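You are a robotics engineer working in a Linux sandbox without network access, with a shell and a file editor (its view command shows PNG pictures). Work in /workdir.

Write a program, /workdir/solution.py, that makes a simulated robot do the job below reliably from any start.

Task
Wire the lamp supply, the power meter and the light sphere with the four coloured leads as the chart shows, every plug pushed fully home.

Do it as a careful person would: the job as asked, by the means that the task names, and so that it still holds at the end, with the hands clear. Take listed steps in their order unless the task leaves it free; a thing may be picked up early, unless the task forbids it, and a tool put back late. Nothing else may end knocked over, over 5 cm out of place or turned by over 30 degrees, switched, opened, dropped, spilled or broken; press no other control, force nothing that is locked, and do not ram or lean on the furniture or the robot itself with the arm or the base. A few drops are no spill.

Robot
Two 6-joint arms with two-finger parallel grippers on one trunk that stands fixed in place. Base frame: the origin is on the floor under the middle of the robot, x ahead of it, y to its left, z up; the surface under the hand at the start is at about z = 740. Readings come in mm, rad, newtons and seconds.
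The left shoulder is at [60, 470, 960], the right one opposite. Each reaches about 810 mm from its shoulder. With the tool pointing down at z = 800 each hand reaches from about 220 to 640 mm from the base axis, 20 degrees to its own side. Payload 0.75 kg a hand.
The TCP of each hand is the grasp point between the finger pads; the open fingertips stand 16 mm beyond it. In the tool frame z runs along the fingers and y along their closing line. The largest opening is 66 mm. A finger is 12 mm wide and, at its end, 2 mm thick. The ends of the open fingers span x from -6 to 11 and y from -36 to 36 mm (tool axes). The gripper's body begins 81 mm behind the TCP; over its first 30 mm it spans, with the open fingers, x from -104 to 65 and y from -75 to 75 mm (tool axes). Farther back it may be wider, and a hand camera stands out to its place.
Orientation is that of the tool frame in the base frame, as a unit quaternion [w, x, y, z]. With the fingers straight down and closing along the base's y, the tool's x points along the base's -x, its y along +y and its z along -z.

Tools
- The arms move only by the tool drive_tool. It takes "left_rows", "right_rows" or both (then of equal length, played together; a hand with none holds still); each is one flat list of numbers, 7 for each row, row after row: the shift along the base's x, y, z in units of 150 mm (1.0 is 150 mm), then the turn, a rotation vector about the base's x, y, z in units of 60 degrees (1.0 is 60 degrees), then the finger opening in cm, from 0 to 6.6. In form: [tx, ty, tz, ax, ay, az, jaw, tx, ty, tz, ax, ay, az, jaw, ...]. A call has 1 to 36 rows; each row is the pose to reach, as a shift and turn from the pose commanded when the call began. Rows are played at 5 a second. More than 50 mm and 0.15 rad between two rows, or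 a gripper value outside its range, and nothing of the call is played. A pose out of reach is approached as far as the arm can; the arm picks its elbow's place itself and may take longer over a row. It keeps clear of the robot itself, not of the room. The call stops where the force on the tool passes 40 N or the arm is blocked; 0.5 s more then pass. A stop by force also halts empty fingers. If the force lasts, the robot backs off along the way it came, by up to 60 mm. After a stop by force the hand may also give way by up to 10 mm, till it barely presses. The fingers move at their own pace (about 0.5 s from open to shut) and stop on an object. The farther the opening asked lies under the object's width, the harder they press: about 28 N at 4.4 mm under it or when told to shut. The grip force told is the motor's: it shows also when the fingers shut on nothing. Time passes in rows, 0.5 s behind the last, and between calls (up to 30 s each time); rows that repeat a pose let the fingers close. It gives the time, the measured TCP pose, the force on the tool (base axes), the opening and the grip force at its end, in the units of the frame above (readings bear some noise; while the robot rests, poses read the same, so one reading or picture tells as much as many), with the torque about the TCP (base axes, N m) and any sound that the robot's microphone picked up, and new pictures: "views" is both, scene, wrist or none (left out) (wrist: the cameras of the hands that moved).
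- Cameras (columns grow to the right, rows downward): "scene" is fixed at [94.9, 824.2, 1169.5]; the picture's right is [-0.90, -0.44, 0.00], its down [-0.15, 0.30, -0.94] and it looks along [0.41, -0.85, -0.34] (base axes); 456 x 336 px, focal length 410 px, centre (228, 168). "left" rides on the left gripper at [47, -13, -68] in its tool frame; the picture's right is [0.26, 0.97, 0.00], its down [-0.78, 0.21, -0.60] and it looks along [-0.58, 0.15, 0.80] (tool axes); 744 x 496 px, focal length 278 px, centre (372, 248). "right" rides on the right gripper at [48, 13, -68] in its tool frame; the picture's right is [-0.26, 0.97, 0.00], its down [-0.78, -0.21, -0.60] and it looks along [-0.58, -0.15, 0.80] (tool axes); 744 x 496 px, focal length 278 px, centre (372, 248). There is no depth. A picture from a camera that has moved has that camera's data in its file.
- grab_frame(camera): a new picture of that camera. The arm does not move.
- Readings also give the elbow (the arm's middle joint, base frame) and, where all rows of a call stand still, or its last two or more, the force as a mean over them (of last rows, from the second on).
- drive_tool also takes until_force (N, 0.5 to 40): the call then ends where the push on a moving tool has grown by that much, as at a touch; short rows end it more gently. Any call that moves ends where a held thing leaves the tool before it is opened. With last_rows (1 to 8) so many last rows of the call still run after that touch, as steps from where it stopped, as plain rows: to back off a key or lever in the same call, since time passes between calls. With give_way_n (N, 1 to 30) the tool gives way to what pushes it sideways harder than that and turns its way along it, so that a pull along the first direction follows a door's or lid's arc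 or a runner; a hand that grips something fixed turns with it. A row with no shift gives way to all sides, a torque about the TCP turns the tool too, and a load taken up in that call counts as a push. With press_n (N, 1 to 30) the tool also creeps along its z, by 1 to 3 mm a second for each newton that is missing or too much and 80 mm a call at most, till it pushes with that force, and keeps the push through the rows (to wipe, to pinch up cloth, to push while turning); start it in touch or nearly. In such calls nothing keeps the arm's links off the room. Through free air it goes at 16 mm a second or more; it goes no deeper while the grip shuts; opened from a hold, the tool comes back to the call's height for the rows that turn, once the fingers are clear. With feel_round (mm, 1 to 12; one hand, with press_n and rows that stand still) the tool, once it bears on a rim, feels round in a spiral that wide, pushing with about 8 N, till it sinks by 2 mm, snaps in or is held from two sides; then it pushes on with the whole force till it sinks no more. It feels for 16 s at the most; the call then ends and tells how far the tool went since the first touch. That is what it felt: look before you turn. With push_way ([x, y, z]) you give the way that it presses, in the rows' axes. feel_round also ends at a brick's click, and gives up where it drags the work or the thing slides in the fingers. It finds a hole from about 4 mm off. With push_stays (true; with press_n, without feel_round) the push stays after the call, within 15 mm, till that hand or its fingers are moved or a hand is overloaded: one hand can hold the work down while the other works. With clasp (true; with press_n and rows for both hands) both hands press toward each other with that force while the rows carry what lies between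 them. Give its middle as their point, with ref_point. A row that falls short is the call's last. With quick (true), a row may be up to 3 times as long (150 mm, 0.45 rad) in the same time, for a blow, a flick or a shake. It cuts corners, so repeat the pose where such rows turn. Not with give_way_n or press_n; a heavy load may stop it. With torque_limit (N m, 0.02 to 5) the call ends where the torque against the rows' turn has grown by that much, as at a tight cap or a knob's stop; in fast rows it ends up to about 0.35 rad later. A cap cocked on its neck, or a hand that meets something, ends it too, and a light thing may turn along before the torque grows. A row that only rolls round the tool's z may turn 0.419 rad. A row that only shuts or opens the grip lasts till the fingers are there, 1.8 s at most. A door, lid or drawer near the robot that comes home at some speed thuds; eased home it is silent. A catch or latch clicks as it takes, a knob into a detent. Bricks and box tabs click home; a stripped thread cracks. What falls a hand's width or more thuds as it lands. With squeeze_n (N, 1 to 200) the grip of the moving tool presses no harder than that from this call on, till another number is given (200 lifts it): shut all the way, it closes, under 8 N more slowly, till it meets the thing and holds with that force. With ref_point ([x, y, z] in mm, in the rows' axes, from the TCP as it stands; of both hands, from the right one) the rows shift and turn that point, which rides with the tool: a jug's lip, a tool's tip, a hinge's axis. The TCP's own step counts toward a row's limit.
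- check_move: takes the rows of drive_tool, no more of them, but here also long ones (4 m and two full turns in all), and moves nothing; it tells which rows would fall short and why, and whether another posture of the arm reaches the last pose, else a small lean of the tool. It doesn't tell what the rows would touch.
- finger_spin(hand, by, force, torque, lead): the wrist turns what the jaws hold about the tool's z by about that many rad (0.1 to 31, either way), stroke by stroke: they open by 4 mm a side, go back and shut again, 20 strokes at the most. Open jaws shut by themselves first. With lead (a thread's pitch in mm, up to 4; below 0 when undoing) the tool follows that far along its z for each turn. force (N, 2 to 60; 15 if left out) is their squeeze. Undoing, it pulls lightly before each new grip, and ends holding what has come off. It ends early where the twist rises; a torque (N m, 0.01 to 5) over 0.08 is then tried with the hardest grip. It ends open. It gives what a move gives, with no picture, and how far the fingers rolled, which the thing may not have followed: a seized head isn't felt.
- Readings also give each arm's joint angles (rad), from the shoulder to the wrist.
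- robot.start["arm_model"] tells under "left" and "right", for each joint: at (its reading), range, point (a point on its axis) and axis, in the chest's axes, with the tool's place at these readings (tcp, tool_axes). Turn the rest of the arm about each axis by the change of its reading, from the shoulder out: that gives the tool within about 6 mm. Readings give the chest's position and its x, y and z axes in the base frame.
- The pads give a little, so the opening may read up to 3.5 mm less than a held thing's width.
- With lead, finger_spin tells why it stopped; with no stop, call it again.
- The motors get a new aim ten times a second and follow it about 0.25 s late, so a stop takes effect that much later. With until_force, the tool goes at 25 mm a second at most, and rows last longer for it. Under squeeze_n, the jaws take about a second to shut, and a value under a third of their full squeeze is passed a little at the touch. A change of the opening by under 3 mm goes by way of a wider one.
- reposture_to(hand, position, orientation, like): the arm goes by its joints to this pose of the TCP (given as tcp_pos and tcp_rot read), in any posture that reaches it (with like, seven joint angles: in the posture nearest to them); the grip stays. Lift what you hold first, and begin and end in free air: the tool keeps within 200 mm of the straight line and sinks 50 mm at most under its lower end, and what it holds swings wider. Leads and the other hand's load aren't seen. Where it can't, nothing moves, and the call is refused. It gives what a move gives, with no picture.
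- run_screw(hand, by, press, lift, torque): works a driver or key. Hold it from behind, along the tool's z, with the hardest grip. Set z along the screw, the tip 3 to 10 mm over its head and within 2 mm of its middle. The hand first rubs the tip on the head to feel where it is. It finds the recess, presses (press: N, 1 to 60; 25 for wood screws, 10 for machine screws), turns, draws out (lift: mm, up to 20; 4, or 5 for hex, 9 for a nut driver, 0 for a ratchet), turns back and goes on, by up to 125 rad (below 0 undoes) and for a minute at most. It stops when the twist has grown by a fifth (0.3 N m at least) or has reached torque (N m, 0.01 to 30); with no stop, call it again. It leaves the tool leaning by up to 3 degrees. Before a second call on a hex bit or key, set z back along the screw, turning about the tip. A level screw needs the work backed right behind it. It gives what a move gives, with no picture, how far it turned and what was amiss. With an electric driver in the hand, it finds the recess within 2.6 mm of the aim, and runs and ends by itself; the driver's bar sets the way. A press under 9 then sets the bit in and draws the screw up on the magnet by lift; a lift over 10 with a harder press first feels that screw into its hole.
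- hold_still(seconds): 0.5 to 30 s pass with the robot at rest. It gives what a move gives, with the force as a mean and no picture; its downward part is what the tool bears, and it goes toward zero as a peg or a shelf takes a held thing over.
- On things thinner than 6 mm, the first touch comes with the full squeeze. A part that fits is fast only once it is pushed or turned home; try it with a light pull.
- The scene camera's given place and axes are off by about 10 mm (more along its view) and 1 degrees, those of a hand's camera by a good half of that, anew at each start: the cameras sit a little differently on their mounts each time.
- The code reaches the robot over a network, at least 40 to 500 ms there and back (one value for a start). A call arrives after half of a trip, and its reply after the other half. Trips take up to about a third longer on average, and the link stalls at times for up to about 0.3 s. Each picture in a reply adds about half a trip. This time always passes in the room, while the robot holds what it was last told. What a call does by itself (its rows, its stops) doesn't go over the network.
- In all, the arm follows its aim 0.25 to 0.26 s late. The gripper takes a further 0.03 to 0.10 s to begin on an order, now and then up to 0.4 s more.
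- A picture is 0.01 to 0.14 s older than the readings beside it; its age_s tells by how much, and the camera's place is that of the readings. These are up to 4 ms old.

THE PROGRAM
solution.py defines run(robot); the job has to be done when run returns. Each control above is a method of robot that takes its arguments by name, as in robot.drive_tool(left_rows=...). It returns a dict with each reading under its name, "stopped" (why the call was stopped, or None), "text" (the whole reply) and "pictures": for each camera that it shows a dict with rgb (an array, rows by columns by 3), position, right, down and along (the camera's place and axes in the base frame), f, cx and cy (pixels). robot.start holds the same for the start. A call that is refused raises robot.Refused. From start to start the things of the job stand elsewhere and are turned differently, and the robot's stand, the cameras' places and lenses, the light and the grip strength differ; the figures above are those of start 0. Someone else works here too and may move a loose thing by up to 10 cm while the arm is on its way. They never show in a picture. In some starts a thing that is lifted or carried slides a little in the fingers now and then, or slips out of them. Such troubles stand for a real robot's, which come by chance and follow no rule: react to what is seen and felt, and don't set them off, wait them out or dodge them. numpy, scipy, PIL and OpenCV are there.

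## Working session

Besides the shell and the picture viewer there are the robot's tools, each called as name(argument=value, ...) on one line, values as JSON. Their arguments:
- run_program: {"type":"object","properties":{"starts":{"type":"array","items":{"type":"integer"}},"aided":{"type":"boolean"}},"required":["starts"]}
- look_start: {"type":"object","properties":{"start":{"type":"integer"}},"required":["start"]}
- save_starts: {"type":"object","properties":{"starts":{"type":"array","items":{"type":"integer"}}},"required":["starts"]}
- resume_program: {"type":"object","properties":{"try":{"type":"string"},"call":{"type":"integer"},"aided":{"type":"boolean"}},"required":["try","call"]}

Start 0 reads:
time_s: 0.0
left_tcp_pos: [325.5, 135.3, 1020.2]
left_tcp_rot: [-0.006, 0.002, 1.0, 0.006]
left_force: [-0.7, 0.4, -1.2]
left_torque: [-0.01, 0.04, -0.01]
left_grip_width: 66.0
left_grasp_force: 0.0
left_joint angles: [0.899, 0.246, 0.0, 1.379, 0.003, 1.532, 0.895]
left_elbow: [142.0, 367.8, 1236.1]
right_tcp_pos: [312.7, -162.9, 1046.0]
right_tcp_rot: [-0.005, -0.001, 1.0, -0.005]
right_force: [-0.4, 0.9, -0.5]
right_torque: [-0.02, 0.04, -0.01]
right_grip_width: 66.0
right_grasp_force: 0.1
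right_joint angles: [0.881, 0.14, 0.0, 1.442, 0.002, 1.576, 0.878]
right_elbow: [123.9, -392.1, 1249.0]
chest position: [0.1, -0.1, 960.1]
chest axes: [[1.0, -0.0002, 0.0], [0.0002, 1.0, 0.0], [0.0, 0.0, 1.0]]
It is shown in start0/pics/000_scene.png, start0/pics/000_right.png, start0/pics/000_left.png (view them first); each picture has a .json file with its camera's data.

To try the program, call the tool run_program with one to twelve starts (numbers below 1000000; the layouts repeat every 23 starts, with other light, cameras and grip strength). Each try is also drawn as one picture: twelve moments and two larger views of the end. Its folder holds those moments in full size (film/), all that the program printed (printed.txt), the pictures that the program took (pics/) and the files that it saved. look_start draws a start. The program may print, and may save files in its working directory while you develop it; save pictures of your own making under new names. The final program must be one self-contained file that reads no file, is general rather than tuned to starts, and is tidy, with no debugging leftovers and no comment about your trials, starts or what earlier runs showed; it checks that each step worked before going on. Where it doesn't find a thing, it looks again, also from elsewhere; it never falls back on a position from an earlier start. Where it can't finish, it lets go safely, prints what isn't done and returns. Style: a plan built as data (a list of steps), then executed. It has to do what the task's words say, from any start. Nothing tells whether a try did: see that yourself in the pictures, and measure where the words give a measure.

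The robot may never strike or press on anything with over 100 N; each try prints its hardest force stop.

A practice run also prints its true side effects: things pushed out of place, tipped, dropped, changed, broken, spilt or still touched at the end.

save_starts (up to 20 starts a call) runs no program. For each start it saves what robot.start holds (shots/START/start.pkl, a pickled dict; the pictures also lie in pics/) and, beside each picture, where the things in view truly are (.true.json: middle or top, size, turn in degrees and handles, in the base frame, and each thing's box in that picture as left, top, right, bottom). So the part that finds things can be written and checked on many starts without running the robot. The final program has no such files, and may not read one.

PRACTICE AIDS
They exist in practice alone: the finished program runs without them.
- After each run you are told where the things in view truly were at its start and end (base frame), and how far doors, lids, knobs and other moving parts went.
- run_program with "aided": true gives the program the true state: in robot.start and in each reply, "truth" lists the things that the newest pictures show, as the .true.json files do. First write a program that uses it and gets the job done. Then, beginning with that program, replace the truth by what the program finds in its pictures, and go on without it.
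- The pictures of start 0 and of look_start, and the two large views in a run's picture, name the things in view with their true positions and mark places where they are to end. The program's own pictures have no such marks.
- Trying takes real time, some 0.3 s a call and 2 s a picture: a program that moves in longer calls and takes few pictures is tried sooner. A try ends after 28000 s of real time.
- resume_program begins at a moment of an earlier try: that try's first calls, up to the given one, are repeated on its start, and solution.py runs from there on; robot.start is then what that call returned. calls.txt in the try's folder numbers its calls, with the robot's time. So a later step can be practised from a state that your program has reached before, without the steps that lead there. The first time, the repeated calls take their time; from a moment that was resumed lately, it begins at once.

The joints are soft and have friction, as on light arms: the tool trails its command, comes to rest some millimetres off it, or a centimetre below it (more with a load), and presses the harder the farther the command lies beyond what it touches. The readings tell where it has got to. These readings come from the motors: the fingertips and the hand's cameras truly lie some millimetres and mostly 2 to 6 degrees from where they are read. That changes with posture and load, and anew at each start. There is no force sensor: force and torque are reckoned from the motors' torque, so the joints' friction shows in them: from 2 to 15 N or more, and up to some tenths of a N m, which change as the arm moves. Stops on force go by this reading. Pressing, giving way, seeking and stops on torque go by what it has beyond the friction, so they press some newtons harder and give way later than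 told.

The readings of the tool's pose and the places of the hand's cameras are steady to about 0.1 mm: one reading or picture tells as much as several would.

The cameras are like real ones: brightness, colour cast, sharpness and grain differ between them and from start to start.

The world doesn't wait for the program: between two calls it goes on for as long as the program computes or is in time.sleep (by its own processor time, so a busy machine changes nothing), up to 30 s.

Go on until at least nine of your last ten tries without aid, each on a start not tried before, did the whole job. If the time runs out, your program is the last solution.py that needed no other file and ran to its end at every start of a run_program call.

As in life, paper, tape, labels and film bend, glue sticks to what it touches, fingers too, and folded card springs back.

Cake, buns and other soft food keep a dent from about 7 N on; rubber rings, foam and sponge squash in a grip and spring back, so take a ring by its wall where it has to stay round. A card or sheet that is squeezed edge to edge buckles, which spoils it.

```bash
cd /workdir && ls -laR . | head -50 && cat start0/pics/*.json
```

```text
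.:
total 16
drwxr-xr-x  4 agent agent 4096 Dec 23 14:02 .
drwxr-xr-x 22 root  root  4096 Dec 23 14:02 ..
drwxr-xr-x  2 agent agent 4096 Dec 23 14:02 pics
drwxr-xr-x  3 agent agent 4096 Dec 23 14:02 start0

./pics:
total 8
drwxr-xr-x 2 agent agent 4096 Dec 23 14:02 .
drwxr-xr-x 4 agent agent 4096 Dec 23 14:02 ..

./start0:
total 12
drwxr-xr-x 3 agent agent 4096 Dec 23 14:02 .
drwxr-xr-x 4 agent agent 4096 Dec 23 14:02 ..
drwxr-xr-x 2 agent agent 4096 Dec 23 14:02 pics

./start0/pics:
total 1332
drwxr-xr-x 2 agent agent   4096 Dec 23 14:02 .
drwxr-xr-x 3 agent agent   4096 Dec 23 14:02 ..
-rw-r--r-- 1 agent agent    196 Jan  1  1970 000_left.json
-rw-r--r-- 1 agent agent 552573 Jan  1  1970 000_left.png
-rw-r--r-- 1 agent agent    197 Jan  1  1970 000_right.json
-rw-r--r-- 1 agent agent 508616 Jan  1  1970 000_right.png
-rw-r--r-- 1 agent agent    194 Jan  1  1970 000_scene.json
-rw-r--r-- 1 agent agent 277864 Jan  1  1970 000_scene.png
{"position": [278.8, 121.3, 1087.5], "right": [-0.2549, 0.9669, 0.0154], "down": [0.7828, 0.1971, 0.5902], "along": [0.5677, 0.1625, -0.8071], "f": 277.8, "cx": 372.0, "cy": 248.0, "age_s": 0.091}{"position": [266.8, -150.0, 1114.8], "right": [0.2521, 0.9676, -0.011], "down": [0.7824, -0.197, 0.5909], "along": [0.5696, -0.1576, -0.8066], "f": 277.8, "cx": 372.0, "cy": 248.0, "age_s": 0.072}{"position": [94.9, 824.2, 1169.5], "right": [-0.9001, -0.4356, 0.0], "down": [-0.1462, 0.3022, -0.942], "along": [0.4103, -0.8479, -0.3357], "f": 410.5, "cx": 228.0, "cy": 168.0, "age_s": 0.08}
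```

View /workdir/start0/pics/000_scene.png

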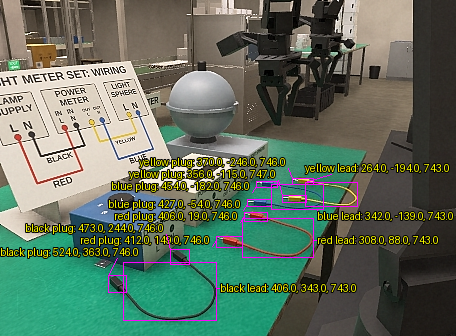

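View /workdir/start0/pics/000_left.png

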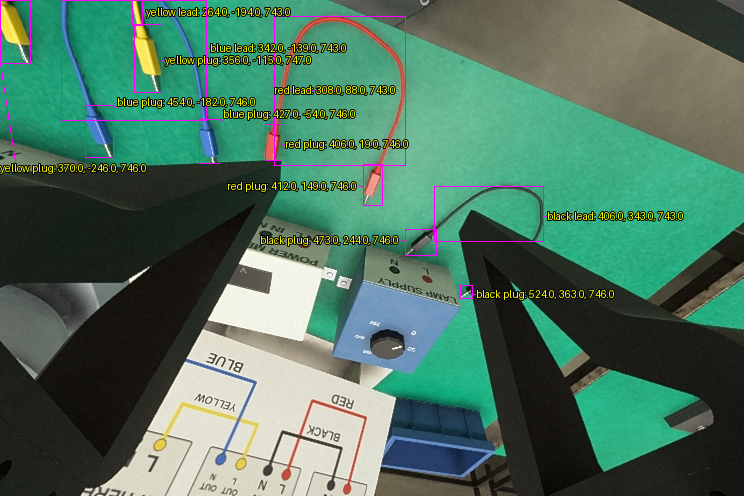

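View /workdir/start0/pics/000_right.png

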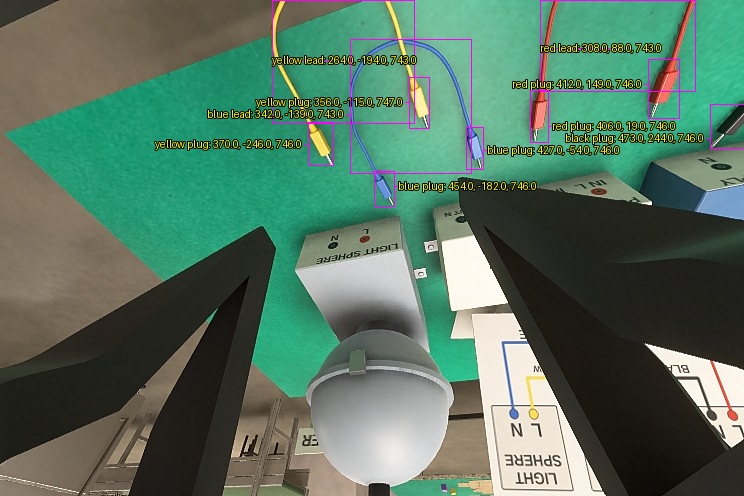

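save_starts(starts=[0,1,2,3,4,5,6,7,8,9,10,11])

```text
shots/0: start.pkl, pics/000_scene.true.json, pics/000_right.true.json, pics/000_left.true.json
shots/1: start.pkl, pics/000_scene.true.json, pics/000_right.true.json, pics/000_left.true.json
shots/2: start.pkl, pics/000_scene.true.json, pics/000_right.true.json, pics/000_left.true.json
shots/3: start.pkl, pics/000_scene.true.json, pics/000_right.true.json, pics/000_left.true.json
shots/4: start.pkl, pics/000_scene.true.json, pics/000_right.true.json, pics/000_left.true.json
shots/5: start.pkl, pics/000_scene.true.json, pics/000_right.true.json, pics/000_left.true.json
shots/6: start.pkl, pics/000_scene.true.json, pics/000_right.true.json, pics/000_left.true.json
shots/7: start.pkl, pics/000_scene.true.json, pics/000_right.true.json, pics/000_left.true.json
shots/8: start.pkl, pics/000_scene.true.json, pics/000_right.true.json, pics/000_left.true.json
shots/9: start.pkl, pics/000_scene.true.json, pics/000_right.true.json, pics/000_left.true.json
shots/10: start.pkl, pics/000_scene.true.json, pics/000_right.true.json, pics/000_left.true.json
shots/11: start.pkl, pics/000_scene.true.json, pics/000_right.true.json, pics/000_left.true.json
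```

```bash
cd /workdir && nproc && free -g && python3 -c "
import sys, numpy, scipy, cv2, PIL
print(sys.version, numpy.__version__, scipy.__version__, cv2.__version__, PIL.__version__)"; pip list 2>/dev/null; which gcc g++ cc
```

```text
2
               total        used        free      shared  buff/cache   available
Mem:               3           0           3           0           0           3
Swap:              0           0           0
3.13.15 (main, Aug  5 2026, 12:25:43) [GCC 15.3.0] 2.3.5 1.16.1 4.12.0 12.3.0which: no gcc in (/usr/local/sbin:/usr/local/bin:/usr/sbin:/usr/bin:/sbin:/bin)
which: no g++ in (/usr/local/sbin:/usr/local/bin:/usr/sbin:/usr/bin:/sbin:/bin)
which: no cc in (/usr/local/sbin:/usr/local/bin:/usr/sbin:/usr/bin:/sbin:/bin)
```

```bash
cd /workdir && ls shots shots/0 shots/0/pics && cat shots/0/pics/*.true.json && python3 -c "
import pickle
d=pickle.load(open('shots/0/start.pkl','rb'))
for k,v in d.items():
    if k!='pictures': print(k,':',v)
for k,v in d['pictures'].items():
    print(k,{a:(b if a!='rgb' else (b.shape,b.dtype)) for a,b in v.items()})
"
```

```text
shots:
0
1
10
11
2
3
4
5
6
7
8
9

shots/0:
pics
start.pkl

shots/0/pics:
000_left.json
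000_left.png
000_left.true.json
000_right.json
000_right.png
000_right.true.json
000_scene.json
000_scene.png
000_scene.true.json
{"time_s": 0.0, "things": [{"name": "red lead", "centre": [308.0, 88.0, 743.0], "corners": [[383.0, 150.0, 746.0], [279.0, 138.0, 742.0], [271.0, 43.0, 742.0], [378.0, 20.0, 746.0]], "top_z": 746.0, "box": [274, 16, 405, 165]}, {"name": "red plug", "centre": [412.0, 149.0, 746.0], "size": [13.0, 13.0, 59.0], "yaw": -92.0, "tilt": 90, "foot_top_z": [740.0, 753.0], "box": [363, 164, 382, 205]}, {"name": "red plug", "centre": [406.0, 19.0, 746.0], "size": [13.0, 13.0, 59.0], "yaw": -92.0, "tilt": 90, "foot_top_z": [740.0, 753.0], "box": [265, 124, 281, 160]}, {"name": "black lead", "centre": [406.0, 343.0, 743.0], "corners": [[498.0, 374.0, 746.0], [394.0, 395.0, 742.0], [361.0, 311.0, 742.0], [447.0, 255.0, 746.0]], "top_z": 746.0, "box": [434, 186, 543, 241]}, {"name": "black plug", "centre": [524.0, 363.0, 746.0], "size": [13.0, 13.0, 59.0], "yaw": -113.0, "tilt": 90, "foot_top_z": [740.0, 753.0], "box": [460, 285, 472, 298]}, {"name": "black plug", "centre": [473.0, 244.0, 746.0], "size": [13.0, 13.0, 59.0], "yaw": -113.0, "tilt": 90, "foot_top_z": [740.0, 753.0], "box": [405, 229, 436, 255]}, {"name": "yellow lead", "centre": [264.0, -194.0, 743.0], "corners": [[342.0, -249.0, 746.0], [328.0, -120.0, 748.0], [227.0, -150.0, 741.0], [243.0, -248.0, 742.0]], "top_z": 748.0, "box": [132, 0, 142, 25]}, {"name": "yellow plug", "centre": [356.0, -115.0, 747.0], "size": [13.0, 13.0, 59.0], "yaw": -81.0, "tilt": 88, "foot_top_z": [739.0, 755.0], "box": [134, 24, 161, 92]}, {"name": "yellow plug", "centre": [370.0, -246.0, 746.0], "size": [13.0, 13.0, 59.0], "yaw": -82.0, "tilt": 90, "foot_top_z": [740.0, 753.0], "box": [0, 0, 30, 63]}, {"name": "blue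 lead", "centre": [342.0, -139.0, 743.0], "corners": [[426.0, -187.0, 746.0], [399.0, -60.0, 746.0], [303.0, -99.0, 742.0], [315.0, -186.0, 742.0]], "top_z": 746.0, "box": [61, 0, 206, 120]}, {"name": "blue plug", "centre": [427.0, -54.0, 746.0], "size": [13.0, 13.0, 59.0], "yaw": -78.0, "tilt": 90, "foot_top_z": [740.0, 753.0], "box": [199, 119, 219, 163]}, {"name": "blue plug", "centre": [454.0, -182.0, 746.0], "size": [13.0, 13.0, 59.0], "yaw": -78.0, "tilt": 90, "foot_top_z": [740.0, 753.0], "box": [85, 105, 113, 157]}]}{"time_s": 0.0, "things": [{"name": "red lead", "centre": [308.0, 88.0, 743.0], "corners": [[383.0, 150.0, 746.0], [279.0, 138.0, 742.0], [271.0, 43.0, 742.0], [378.0, 20.0, 746.0]], "top_z": 746.0, "box": [540, 0, 695, 91]}, {"name": "red plug", "centre": [412.0, 149.0, 746.0], "size": [13.0, 13.0, 59.0], "yaw": -92.0, "tilt": 90, "foot_top_z": [740.0, 753.0], "box": [648, 59, 679, 118]}, {"name": "red plug", "centre": [406.0, 19.0, 746.0], "size": [13.0, 13.0, 59.0], "yaw": -92.0, "tilt": 90, "foot_top_z": [740.0, 753.0], "box": [530, 90, 548, 142]}, {"name": "black lead", "centre": [406.0, 343.0, 743.0], "corners": [[498.0, 374.0, 746.0], [394.0, 395.0, 742.0], [361.0, 311.0, 742.0], [447.0, 255.0, 746.0]], "top_z": 746.0}, {"name": "black plug", "centre": [524.0, 363.0, 746.0], "size": [13.0, 13.0, 59.0], "yaw": -113.0, "tilt": 90, "foot_top_z": [740.0, 753.0]}, {"name": "black plug", "centre": [473.0, 244.0, 746.0], "size": [13.0, 13.0, 59.0], "yaw": -113.0, "tilt": 90, "foot_top_z": [740.0, 753.0], "box": [710, 104, 744, 148]}, {"name": "yellow lead", "centre": [264.0, -194.0, 743.0], "corners": [[342.0, -249.0, 746.0], [328.0, -120.0, 748.0], [227.0, -150.0, 741.0], [243.0, -248.0, 742.0]], "top_z": 748.0, "box": [272, 0, 414, 123]}, {"name": "yellow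 plug", "centre": [356.0, -115.0, 747.0], "size": [13.0, 13.0, 59.0], "yaw": -81.0, "tilt": 88, "foot_top_z": [739.0, 755.0], "box": [409, 77, 429, 128]}, {"name": "yellow plug", "centre": [370.0, -246.0, 746.0], "size": [13.0, 13.0, 59.0], "yaw": -82.0, "tilt": 90, "foot_top_z": [740.0, 753.0], "box": [308, 122, 333, 165]}, {"name": "blue lead", "centre": [342.0, -139.0, 743.0], "corners": [[426.0, -187.0, 746.0], [399.0, -60.0, 746.0], [303.0, -99.0, 742.0], [315.0, -186.0, 742.0]], "top_z": 746.0, "box": [350, 39, 471, 173]}, {"name": "blue plug", "centre": [427.0, -54.0, 746.0], "size": [13.0, 13.0, 59.0], "yaw": -78.0, "tilt": 90, "foot_top_z": [740.0, 753.0], "box": [466, 127, 483, 169]}, {"name": "blue plug", "centre": [454.0, -182.0, 746.0], "size": [13.0, 13.0, 59.0], "yaw": -78.0, "tilt": 90, "foot_top_z": [740.0, 753.0], "box": [374, 171, 394, 206]}]}{"time_s": 0.0, "things": [{"name": "red lead", "centre": [308.0, 88.0, 743.0], "corners": [[383.0, 150.0, 746.0], [279.0, 138.0, 742.0], [271.0, 43.0, 742.0], [378.0, 20.0, 746.0]], "top_z": 746.0, "box": [242, 218, 313, 257]}, {"name": "red plug", "centre": [412.0, 149.0, 746.0], "size": [13.0, 13.0, 59.0], "yaw": -92.0, "tilt": 90, "foot_top_z": [740.0, 753.0], "box": [216, 236, 242, 247]}, {"name": "red plug", "centre": [406.0, 19.0, 746.0], "size": [13.0, 13.0, 59.0], "yaw": -92.0, "tilt": 90, "foot_top_z": [740.0, 753.0], "box": [244, 212, 267, 221]}, {"name": "black lead", "centre": [406.0, 343.0, 743.0], "corners": [[498.0, 374.0, 746.0], [394.0, 395.0, 742.0], [361.0, 311.0, 742.0], [447.0, 255.0, 746.0]], "top_z": 746.0, "box": [123, 262, 216, 320]}, {"name": "black plug", "centre": [524.0, 363.0, 746.0], "size": [13.0, 13.0, 59.0], "yaw": -113.0, "tilt": 90, "foot_top_z": [740.0, 753.0], "box": [108, 275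, 126, 292]}, {"name": "black plug", "centre": [473.0, 244.0, 746.0], "size": [13.0, 13.0, 59.0], "yaw": -113.0, "tilt": 90, "foot_top_z": [740.0, 753.0], "box": [170, 249, 189, 264]}, {"name": "yellow lead", "centre": [264.0, -194.0, 743.0], "corners": [[342.0, -249.0, 746.0], [328.0, -120.0, 748.0], [227.0, -150.0, 741.0], [243.0, -248.0, 742.0]], "top_z": 748.0, "box": [305, 182, 357, 206]}, {"name": "yellow plug", "centre": [356.0, -115.0, 747.0], "size": [13.0, 13.0, 59.0], "yaw": -81.0, "tilt": 88, "foot_top_z": [739.0, 755.0], "box": [282, 195, 306, 202]}, {"name": "yellow plug", "centre": [370.0, -246.0, 746.0], "size": [13.0, 13.0, 59.0], "yaw": -82.0, "tilt": 90, "foot_top_z": [740.0, 753.0], "box": [292, 178, 313, 184]}, {"name": "blue lead", "centre": [342.0, -139.0, 743.0], "corners": [[426.0, -187.0, 746.0], [399.0, -60.0, 746.0], [303.0, -99.0, 742.0], [315.0, -186.0, 742.0]], "top_z": 746.0, "box": [271, 184, 323, 209]}, {"name": "blue plug", "centre": [427.0, -54.0, 746.0], "size": [13.0, 13.0, 59.0], "yaw": -78.0, "tilt": 90, "foot_top_z": [740.0, 753.0], "box": [247, 199, 271, 206]}, {"name": "blue plug", "centre": [454.0, -182.0, 746.0], "size": [13.0, 13.0, 59.0], "yaw": -78.0, "tilt": 90, "foot_top_z": [740.0, 753.0], "box": [256, 181, 277, 187]}]}stopped : None
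text : time_s: 0.0
left_tcp_pos: [325.5, 135.3, 1020.2]
left_tcp_rot: [-0.006, 0.002, 1.0, 0.006]
left_force: [-0.7, 0.4, -1.2]
left_torque: [-0.01, 0.04, -0.01]
left_grip_width: 66.0
left_grasp_force: 0.0
left_joint angles: [0.899, 0.246, 0.0, 1.379, 0.003, 1.532, 0.895]
left_elbow: [142.0, 367.8, 1236.1]
right_tcp_pos: [312.7, -162.9, 1046.0]
right_tcp_rot: [-0.005, -0.001, 1.0, -0.005]
right_force: [-0.4, 0.9, -0.5]
right_torque: [-0.02, 0.04, -0.01]
right_grip_width: 66.0
right_grasp_force: 0.1
right_joint angles: [0.881, 0.14, 0.0, 1.442, 0.002, 1.576, 0.878]
right_elbow: [123.9, -392.1, 1249.0]
chest position: [0.1, -0.1, 960.1]
chest axes: [[1.0, -0.0002, 0.0], [0.0002, 1.0, 0.0], [0.0, 0.0, 1.0]]
time_s : 0.0
left_tcp_pos : [325.5, 135.3, 1020.2]
left_tcp_rot : [-0.006, 0.002, 1.0, 0.006]
left_force : [-0.7, 0.4, -1.2]
left_torque : [-0.01, 0.04, -0.01]
left_grip_width : 66.0
left_grasp_force : 0.0
left_joint angles : [0.899, 0.246, 0.0, 1.379, 0.003, 1.532, 0.895]
left_elbow : [142.0, 367.8, 1236.1]
right_tcp_pos : [312.7, -162.9, 1046.0]
right_tcp_rot : [-0.005, -0.001, 1.0, -0.005]
right_force : [-0.4, 0.9, -0.5]
right_torque : [-0.02, 0.04, -0.01]
right_grip_width : 66.0
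right_grasp_force : 0.1
right_joint angles : [0.881, 0.14, 0.0, 1.442, 0.002, 1.576, 0.878]
right_elbow : [123.9, -392.1, 1249.0]
chest position : [0.1, -0.1, 960.1]
chest axes : [[1.0, -0.0002, 0.0], [0.0002, 1.0, 0.0], [0.0, 0.0, 1.0]]
arm_model : {'left': {'at': [0.89884, 0.24592, 0.0, 1.37968, 0.00297, 1.5331, 0.89535], 'range': [[-3.05433, 3.05433], [-1.81514, 1.22173], [0.0, 0.0], [0.03491, 3.10669], [-3.05433, 3.05433], [-1.8326, 2.19911], [-3.05433, 3.05433]], 'point': [[60.0, 470.0, -48.1], [60.0, 470.0, 0.0], [60.0, 470.0, 0.0], [141.4, 367.6, 276.5], [265.8, 211.3, 265.5], [327.9, 133.2, 260.0], [326.6, 134.4, 155.3]], 'axis': [[0.0, 0.0, -1.0], [0.7826, 0.6225, 0.0], [0.0, 0.0, 0.0], [0.7826, 0.6225, 0.0], [-0.6216, 0.7814, 0.0548], [0.7825, 0.6227, -0.0029], [0.0129, -0.0116, 0.9998]], 'slides': [False, False, False, False, False, False, False], 'tcp': [325.4, 135.5, 60.3], 'tool_axes': [[-0.9999, 0.0024, 0.0122], [0.0026, 0.9999, 0.0115], [-0.0121, 0.0116, -0.9999]]}, 'right': {'at': [0.88104, 0.13998, 0.0, 1.44077, 0.00244, 1.57568, 0.87755], 'range': [[-3.05433, 3.05433], [-1.81514, 1.22173], [0.0, 0.0], [0.03491, 3.10669], [-3.05433, 3.05433], [-1.8326, 2.19911], [-3.05433, 3.05433]], 'point': [[60.0, -470.0, -48.0], [60.0, -470.0, 0.0], [60.0, -470.0, 0.0], [124.2, -392.2, 288.8], [251.4, -238.0, 286.7], [315.1, -160.8, 285.7], [313.9, -161.9, 181.0]], 'axis': [[0.0, 0.0, 1.0], [-0.7714, 0.6364, 0.0], [0.0, 0.0, 0.0], [-0.7714, 0.6364, 0.0], [0.6364, 0.7713, -0.0101], [-0.7713, 0.6364, 0.0024], [-0.0113, -0.01, -0.9999]], 'slides': [False, False, False, False, False, False, False], 'tcp': [312.9, -162.8, 86.0], 'tool_axes': [[-0.9999, -0.0026, 0.0105], [-0.0027, 0.9999, -0.0099], [-0.0105, -0.01, -0.9999]]}}
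scene {'position': array([  94.9,  824.2, 1169.5]), 'right': array([-0.9001, -0.4356,  0.    ]), 'down': array([-0.1462,  0.3022, -0.942 ]), 'along': array([ 0.4103, -0.8479, -0.3357]), 'f': 410.5, 'cx': 228.0, 'cy': 168.0, 'age_s': 0.08, 'rgb': ((336, 456, 3), dtype('uint8'))}
right {'position': array([ 266.8, -150. , 1114.8]), 'right': array([ 0.2521,  0.9676, -0.011 ]), 'down': array([ 0.7824, -0.197 ,  0.5909]), 'along': array([ 0.5696, -0.1576, -0.8066]), 'f': 277.8, 'cx': 372.0, 'cy': 248.0, 'age_s': 0.072, 'rgb': ((496, 744, 3), dtype('uint8'))}
left {'position': array([ 278.8,  121.3, 1087.5]), 'right': array([-0.2549,  0.9669,  0.0154]), 'down': array([0.7828, 0.1971, 0.5902]), 'along': array([ 0.5677,  0.1625, -0.8071]), 'f': 277.8, 'cx': 372.0, 'cy': 248.0, 'age_s': 0.091, 'rgb': ((496, 744, 3), dtype('uint8'))}
```

save_starts(starts=[12,13,14,15,16,17,18,19,20,21,22])

```text
shots/12: start.pkl, pics/000_scene.true.json, pics/000_right.true.json, pics/000_left.true.json
shots/13: start.pkl, pics/000_scene.true.json, pics/000_right.true.json, pics/000_left.true.json
shots/14: start.pkl, pics/000_scene.true.json, pics/000_right.true.json, pics/000_left.true.json
shots/15: start.pkl, pics/000_scene.true.json, pics/000_right.true.json, pics/000_left.true.json
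shots/16: start.pkl, pics/000_scene.true.json, pics/000_right.true.json, pics/000_left.true.json
shots/17: start.pkl, pics/000_scene.true.json, pics/000_right.true.json, pics/000_left.true.json
shots/18: start.pkl, pics/000_scene.true.json, pics/000_right.true.json, pics/000_left.true.json
shots/19: start.pkl, pics/000_scene.true.json, pics/000_right.true.json, pics/000_left.true.json
shots/20: start.pkl, pics/000_scene.true.json, pics/000_right.true.json, pics/000_left.true.json
shots/21: start.pkl, pics/000_scene.true.json, pics/000_right.true.json, pics/000_left.true.json
shots/22: start.pkl, pics/000_scene.true.json, pics/000_right.true.json, pics/000_left.true.json
```

```bash
cd /workdir && mkdir -p tmp && cat > montage.py <<'E'
import pickle,sys,numpy as np,cv2
def load(s): return pickle.load(open(f'shots/{s}/start.pkl','rb'))
ims=[]
for s in range(12):
    im=load(s)['pictures']['scene']['rgb'].copy()
    cv2.putText(im,str(s),(5,20),0,0.7,(255,255,0),2)
    ims.append(im)
M=np.vstack([np.hstack(ims[i:i+4]) for i in range(0,12,4)])
cv2.imwrite('tmp/m.png',M[...,::-1])
E
python3 montage.py
```

```text
(no output)
```

View /workdir/tmp/m.png

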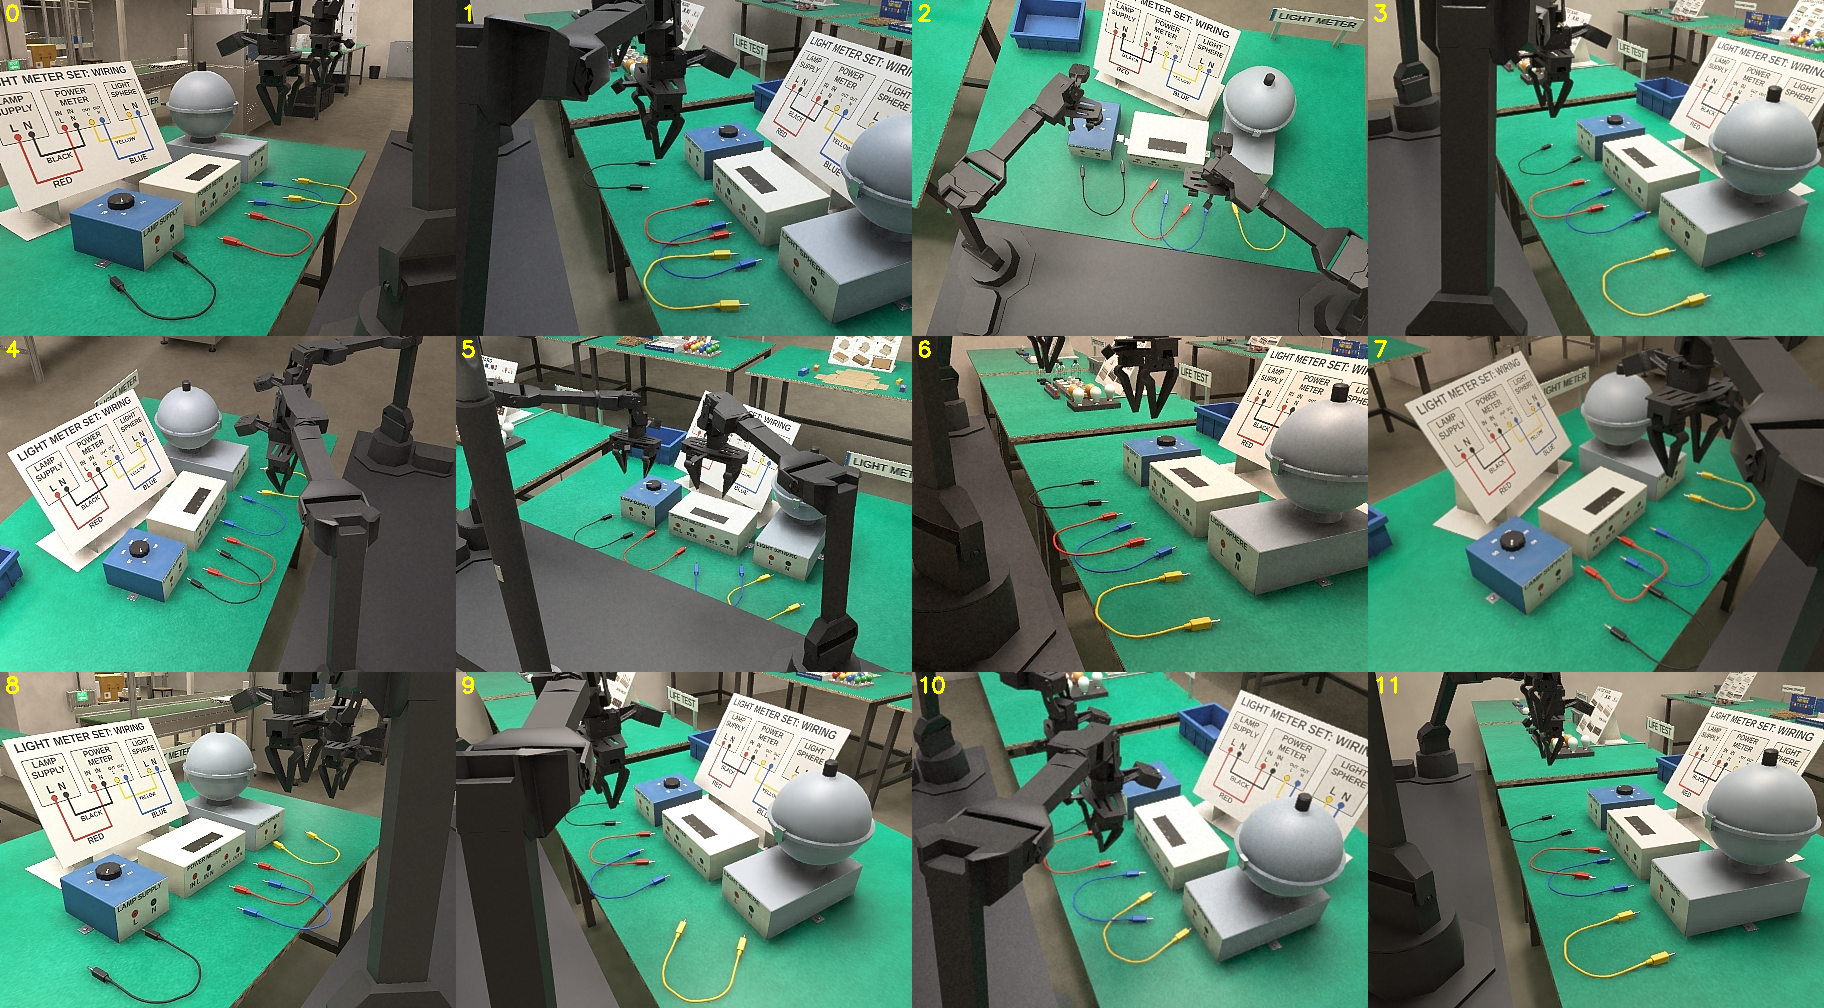

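```bash
cd /workdir && cat > montage.py <<'E'
import pickle,sys,numpy as np,cv2
def load(s): return pickle.load(open(f'shots/{s}/start.pkl','rb'))
ims=[]
for s in list(range(12,23))+[0]:
    im=load(s)['pictures']['scene']['rgb'].copy()
    cv2.putText(im,str(s),(5,20),0,0.7,(255,255,0),2)
    ims.append(im)
M=np.vstack([np.hstack(ims[i:i+4]) for i in range(0,12,4)])
cv2.imwrite('tmp/m.png',M[...,::-1])
ims=[]
for s in [1,2,7]:
    d=load(s)
    ims.append(np.hstack([d['pictures'][c]['rgb'][::-1,::-1] for c in ('left','right')]))
cv2.imwrite('tmp/m2.png',np.vstack(ims)[...,::-1])
im=load(8)['pictures']['scene']['rgb']
cv2.imwrite('tmp/m3.png',cv2.resize(im,None,fx=3.5,fy=3.5,interpolation=cv2.INTER_CUBIC)[...,::-1])
E
python3 montage.py
python3 - <<'E'
import json,pickle
for s in range(23):
    th={}
    for c in ('scene','left','right'):
        for t in json.load(open(f'/workdir/shots/{s}/pics/000_{c}.true.json'))['things']:
            th[(t['name'],tuple(t.get('centre',[0])))]=t
    d=pickle.load(open(f'/workdir/shots/{s}/start.pkl','rb'))
    print(s,d['left_tcp_pos'],d['right_tcp_pos'],d['chest position'],[d['pictures'][c]['f'] for c in ('left','right')])
    print('    ',' '.join(f"{k[0][:3]}({k[1][0]:.0f},{k[1][1]:.0f},{k[1][2]:.0f};{t['yaw']+90:.0f},{t['tilt']})" for k,t in sorted(th.items()) if 'plug' in k[0]), [k[0] for k in th if 'plug' not in k[0] and 'lead' not in k[0]])
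E
```

```text
0 [325.5, 135.3, 1020.2] [312.7, -162.9, 1046.0] [0.1, -0.1, 960.1] [277.8, 277.8]
     bla(473,244,746;-23,90) bla(524,363,746;-23,90) blu(427,-54,746;12,90) blu(454,-182,746;12,90) red(406,19,746;-2,90) red(412,149,746;-2,90) yel(356,-115,747;9,88) yel(370,-246,746;8,90) []
1 [352.7, 224.3, 1079.8] [344.1, -77.3, 1018.5] [0.1, 0.1, 960.0] [277.8, 277.8]
     bla(387,247,746;-26,90) bla(444,363,746;-26,90) blu(502,-106,746;-1,90) blu(504,24,746;-1,90) red(495,-9,746;-6,90) red(510,121,746;-6,90) yel(424,-187,746;-21,90) yel(470,-66,746;-20,90) []
2 [441.7, 304.2, 1006.9] [276.5, -81.8, 1064.6] [-0.2, 0.0, 960.0] [277.8, 277.8]
     bla(403,308,746;15,90) bla(436,182,746;15,90) blu(348,-101,746;-3,90) blu(356,29,746;-3,90) red(332,-40,746;-29,90) red(394,74,746;-29,90) yel(359,-186,746;24,90) yel(411,-306,746;24,90) ['wiring chart']
3 [314.4, 162.5, 1101.1] [281.3, -61.1, 1042.1] [-0.0, 0.0, 960.1] [277.8, 277.8]
     bla(408,368,746;24,90) bla(461,249,746;24,90) blu(459,45,746;11,90) blu(484,-82,746;11,90) red(407,-13,747;-2,88) red(413,117,746;-3,90) yel(445,-345,746;-6,90) yel(458,-215,746;-6,90) []
4 [278.0, 77.7, 1070.6] [313.5, -162.8, 1054.6] [-0.0, 0.1, 959.9] [277.8, 277.8]
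     bla(426,50,746;-14,90) bla(459,176,746;-15,90) blu(447,-201,746;-6,90) blu(461,-72,746;-6,90) red(427,-7,746;-2,90) red(433,123,746;-3,90) yel(401,-253,746;13,90) yel(430,-379,746;13,90) []
5 [377.2, 177.0, 986.0] [263.4, -117.9, 1079.3] [-0.1, 0.2, 960.1] [277.8, 277.8]
     bla(374,218,746;-22,90) bla(423,338,746;-22,90) blu(342,-45,746;28,90) blu(403,-159,747;25,88) red(391,34,746;-12,90) red(418,161,746;-12,90) yel(339,-340,746;-33,90) yel(409,-230,746;-33,90) ['wiring chart']
6 [284.7, 46.5, 1063.1] [365.4, -277.4, 1038.6] [-0.0, -0.1, 960.1] [277.8, 277.8]
     bla(366,9,746;-9,90) bla(387,137,746;-9,90) blu(388,-129,746;16,90) blu(425,-254,746;16,90) red(375,-72,746;6,90) red(389,-201,746;5,90) yel(388,-466,746;-7,90) yel(404,-337,746;-7,90) []
7 [296.5, 193.1, 1094.9] [336.5, -104.0, 1023.3] [-0.0, -0.1, 959.9] [277.8, 277.8]
     bla(339,155,746;-1,90) bla(342,285,746;-1,90) blu(425,114,746;1,90) blu(427,-16,746;1,90) red(475,64,746;-2,90) red(479,194,746;-2,90) yel(431,-200,746;12,90) yel(457,-328,746;12,90) []
8 [318.0, 154.5, 1065.4] [340.3, -90.6, 985.6] [0.0, -0.1, 960.2] [277.8, 277.8]
     bla(517,436,746;3,90) bla(523,306,746;3,90) blu(411,127,746;7,90) blu(427,-2,747;7,89) red(477,69,746;7,90) red(493,-61,746;7,90) yel(479,-314,746;-21,90) yel(525,-193,746;-21,90) []
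9 [305.6, 177.6, 1080.3] [279.0, -71.7, 1054.0] [0.1, -0.2, 960.0] [277.8, 277.8]
     bla(400,304,746;-28,90) bla(460,419,746;-28,90) blu(398,129,747;6,88) blu(404,-3,746;4,90) red(401,79,746;-29,90) red(463,194,746;-28,90) yel(372,-163,746;39,90) yel(453,-264,746;39,90) []
10 [333.9, 113.3, 985.6] [334.2, -111.8, 985.8] [-0.0, -0.2, 960.0] [277.8, 277.8]
     bla(367,344,746;19,90) bla(409,221,746;19,90) blu(401,-170,747;-22,88) blu(440,-35,746;-16,90) red(387,25,746;-6,90) red(400,154,746;-6,90) yel(439,-117,746;14,90) yel(470,-243,746;14,90) []
11 [350.4, 27.9, 984.5] [296.9, -192.1, 1106.4] [0.0, 0.1, 960.2] [277.8, 277.8]
     bla(375,205,746;14,90) bla(406,78,746;14,90) blu(451,-244,746;-1,90) blu(454,-114,746;-1,90) red(383,-172,747;-31,88) red(448,-56,746;-30,90) yel(423,-342,746;5,90) yel(436,-471,746;5,90) []
12 [331.2, 121.2, 985.9] [384.8, -160.7, 985.8] [0.0, -0.1, 960.1] [277.8, 277.8]
     bla(354,242,746;-3,90) bla(359,372,746;-3,90) blu(349,-52,746;18,90) blu(414,-178,746;13,90) red(345,164,746;12,90) red(371,37,746;12,90) yel(369,-231,746;-20,90) yel(410,-107,746;-18,90) []
13 [294.6, 196.2, 1102.6] [332.5, -117.2, 1046.8] [0.1, 0.1, 960.0] [277.8, 277.8]
     bla(414,378,746;5,90) bla(425,248,746;5,90) blu(510,99,746;3,90) blu(516,-31,746;3,90) red(410,-10,747;-4,90) red(420,120,746;-4,90) yel(465,-194,746;22,90) yel(513,-314,746;22,90) []
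14 [336.0, 107.1, 985.4] [261.0, -123.6, 1082.9] [-0.1, -0.1, 960.0] [277.8, 277.8]
     bla(374,210,746;-19,90) bla(417,333,746;-19,90) blu(421,-21,746;21,90) blu(468,-142,746;21,90) red(364,-90,747;-13,88) red(393,37,746;-13,90) yel(428,-256,746;29,90) yel(492,-369,746;29,90) []
15 [334.9, 112.0, 986.3] [314.5, -160.4, 1066.8] [0.1, 0.1, 960.0] [277.8, 277.8]
     bla(332,181,746;-11,90) bla(356,309,746;-11,90) blu(438,-131,746;-11,90) blu(463,-3,746;-11,90) red(360,71,746;6,90) red(375,-59,747;5,88) yel(349,-219,746;16,90) yel(385,-344,746;16,90) []
16 [333.4, 114.5, 986.2] [314.8, -160.4, 1063.2] [0.1, -0.0, 960.0] [277.8, 277.8]
     bla(410,269,746;-24,90) bla(464,388,746;-24,90) blu(342,-143,746;-31,90) blu(410,-32,746;-30,90) red(326,152,746;22,90) red(349,19,748;15,85) yel(349,-205,746;1,90) yel(351,-335,746;1,90) []
17 [345.1, 69.3, 1017.1] [440.9, -320.1, 1011.2] [-0.1, 0.0, 960.1] [277.8, 277.8]
     bla(366,75,746;-7,90) bla(382,204,746;-7,90) blu(405,-250,746;-10,90) blu(429,-122,746;-10,90) red(390,-72,746;-26,90) red(447,45,746;-26,90) yel(398,-322,746;-6,90) yel(412,-193,746;-7,90) []
18 [331.8, 119.4, 986.4] [329.5, -125.1, 1046.0] [-0.1, 0.0, 959.8] [277.8, 277.8]
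     bla(363,216,746;-8,90) bla(381,345,746;-8,90) blu(374,-30,746;-7,90) blu(391,99,746;-7,90) red(336,158,746;5,90) red(348,28,746;5,90) yel(393,-367,746;-3,90) yel(400,-237,746;-3,90) []
19 [329.5, 127.2, 986.2] [373.7, -185.3, 1011.3] [-0.0, 0.0, 959.8] [277.8, 277.8]
     bla(477,289,746;11,90) bla(502,161,746;11,90) blu(411,-95,747;-4,88) blu(420,35,746;-4,90) red(476,-3,746;14,90) red(508,-129,746;14,90) yel(375,-381,746;-30,90) yel(440,-268,746;-30,90) []
20 [347.7, 55.2, 985.3] [434.9, -344.7, 1034.2] [-0.0, -0.2, 959.9] [277.8, 277.8]
     bla(360,226,746;4,90) bla(368,96,746;4,90) blu(325,-245,746;-23,90) blu(375,-125,746;-23,90) red(415,-74,746;-20,90) red(459,48,746;-20,90) yel(407,-340,746;11,90) yel(431,-468,746;11,90) []
21 [376.2, 179.2, 986.5] [325.6, -135.5, 1040.7] [-0.1, 0.1, 960.0] [277.8, 277.8]
     bla(404,141,746;-4,90) bla(413,271,746;-4,90) blu(364,-27,747;-3,88) blu(368,103,746;-2,90) red(440,-56,746;-4,90) red(450,73,746;-4,90) yel(326,-239,746;-6,90) yel(340,-109,746;-6,90) []
22 [331.2, 121.5, 986.2] [322.3, -143.9, 1055.2] [0.2, -0.1, 960.0] [277.8, 277.8]
     bla(323,335,746;18,90) bla(363,211,746;18,90) blu(396,3,746;9,90) blu(417,-125,746;9,90) red(334,-63,747;-19,88) red(373,61,746;-18,90) yel(321,-325,746;-19,90) yel(364,-203,746;-19,90) []
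```

View /workdir/tmp/m.png

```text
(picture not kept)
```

View /workdir/tmp/m2.png

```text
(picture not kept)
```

View /workdir/tmp/m3.png

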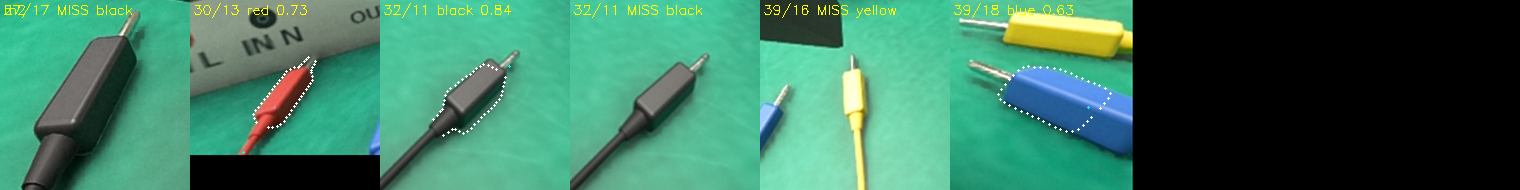

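```bash
cd /workdir
cat > xlib.py <<'E'
import numpy as np, pickle, cv2
from scipy.spatial.transform import Rotation as Rot
def quat(q): return Rot.from_quat([q[1],q[2],q[3],q[0]]).as_matrix()
DOWN=np.diag([-1.,1,-1])
def ori(yaw,tilt,roll=0):
    return Rot.from_euler('ZXY',[yaw,roll,-tilt],degrees=True).as_matrix()@DOWN
class X:
    def __init__(s,robot):
        s.r=robot; s.last=robot.start; s.log=[]
        s.jaw={h:(6.6 if s.last[h+'_grasp_force']<3 else 0) for h in('left','right')}
        s.cmd={h:s.pose(h) for h in('left','right')}
    def pose(s,h): return np.array(s.last[h+'_tcp_pos'],float),quat(s.last[h+'_tcp_rot'])
    def rec(s,tag,rep):
        if 'left_tcp_pos' in rep: s.last=rep
        s.log.append((tag,rep,{h:(p.copy(),R.copy()) for h,(p,R) in s.cmd.items()}))
        return rep
    def rows(s,h,p,R,jaw,step=40):
        p0,R0=s.cmd[h]; d=np.asarray(p,float)-p0; w=Rot.from_matrix(R@R0.T).as_rotvec()
        n=max(1,int(np.ceil(max(np.linalg.norm(d)/step,np.linalg.norm(w)/0.12))))
        return [list(d*k/n/150)+list(w*k/n/np.radians(60))+[jaw] for k in range(1,n+1)]
    def go(s,h,p=None,R=None,jaw=None,views=None,step=40,hold=0,tag='',**kw):
        if p is None: p=s.cmd[h][0]
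        if R is None: R=s.cmd[h][1]
        if jaw is not None: s.jaw[h]=jaw
        rows=s.rows(h,p,R,s.jaw[h],step); rows+=[rows[-1]]*hold
        a={h+'_rows':[float(v) for r in rows for v in r]}
        if views: a['views']=views
        rep=s.r.drive_tool(**a,**kw)
        s.cmd[h]=(np.array(p,float),R)
        s.rec(tag,rep)
        pm,Rm=s.pose(h)
        print(len(s.log)-1,tag,h,'t',rep['time_s'],'cmd',np.round(p,1),'err',np.round(pm-p,1),np.round(np.degrees(Rot.from_matrix(Rm@R.T).as_rotvec()),1),'F',rep[h+'_force'],'w',rep[h+'_grip_width'],rep[h+'_grasp_force'],rep['stopped'])
        return rep
    def pic(s,c,tag=''):
        print(len(s.log),'pic',c,tag)
        return s.rec(tag,s.r.grab_frame(camera=c))
    def save(s): pickle.dump(s.log,open('log.pkl','wb'))
E
cat xlib.py - > solution.py <<'E'
def run(robot):
    x=X(robot)
    try:
        r=x.go('left',[440,220,830],ori(10,35),views='wrist',tag='look')
        print(r['text']); print(r.keys())
        r=x.pic('scene'); print(r['text']); print(r.keys())
        x.go('right',[420,-120,830],ori(10,35),views='wrist',tag='look')
        x.go('right',[350,-250,900],ori(10,35))
        x.go('left',[385,149,810],ori(-2,30),jaw=4,views='wrist',tag='above')
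        x.go('left',[402,149,775],ori(-2,30),jaw=4,views='wrist',tag='near')
        x.go('left',[402,149,760],ori(-2,30),jaw=4,views='both',tag='down',step=5)
        x.go('left',jaw=0,views='both',tag='grip',hold=2)
        r=x.go('left',[402,149,800],views='both',tag='lift',step=10)
        print(r['truth'])
        r=x.go('left',[450,149,795],ori(10,30),views='both',tag='fw',step=10)
        print(r['truth'])
    finally:
        x.save()
E
```

```text
(no output)
```

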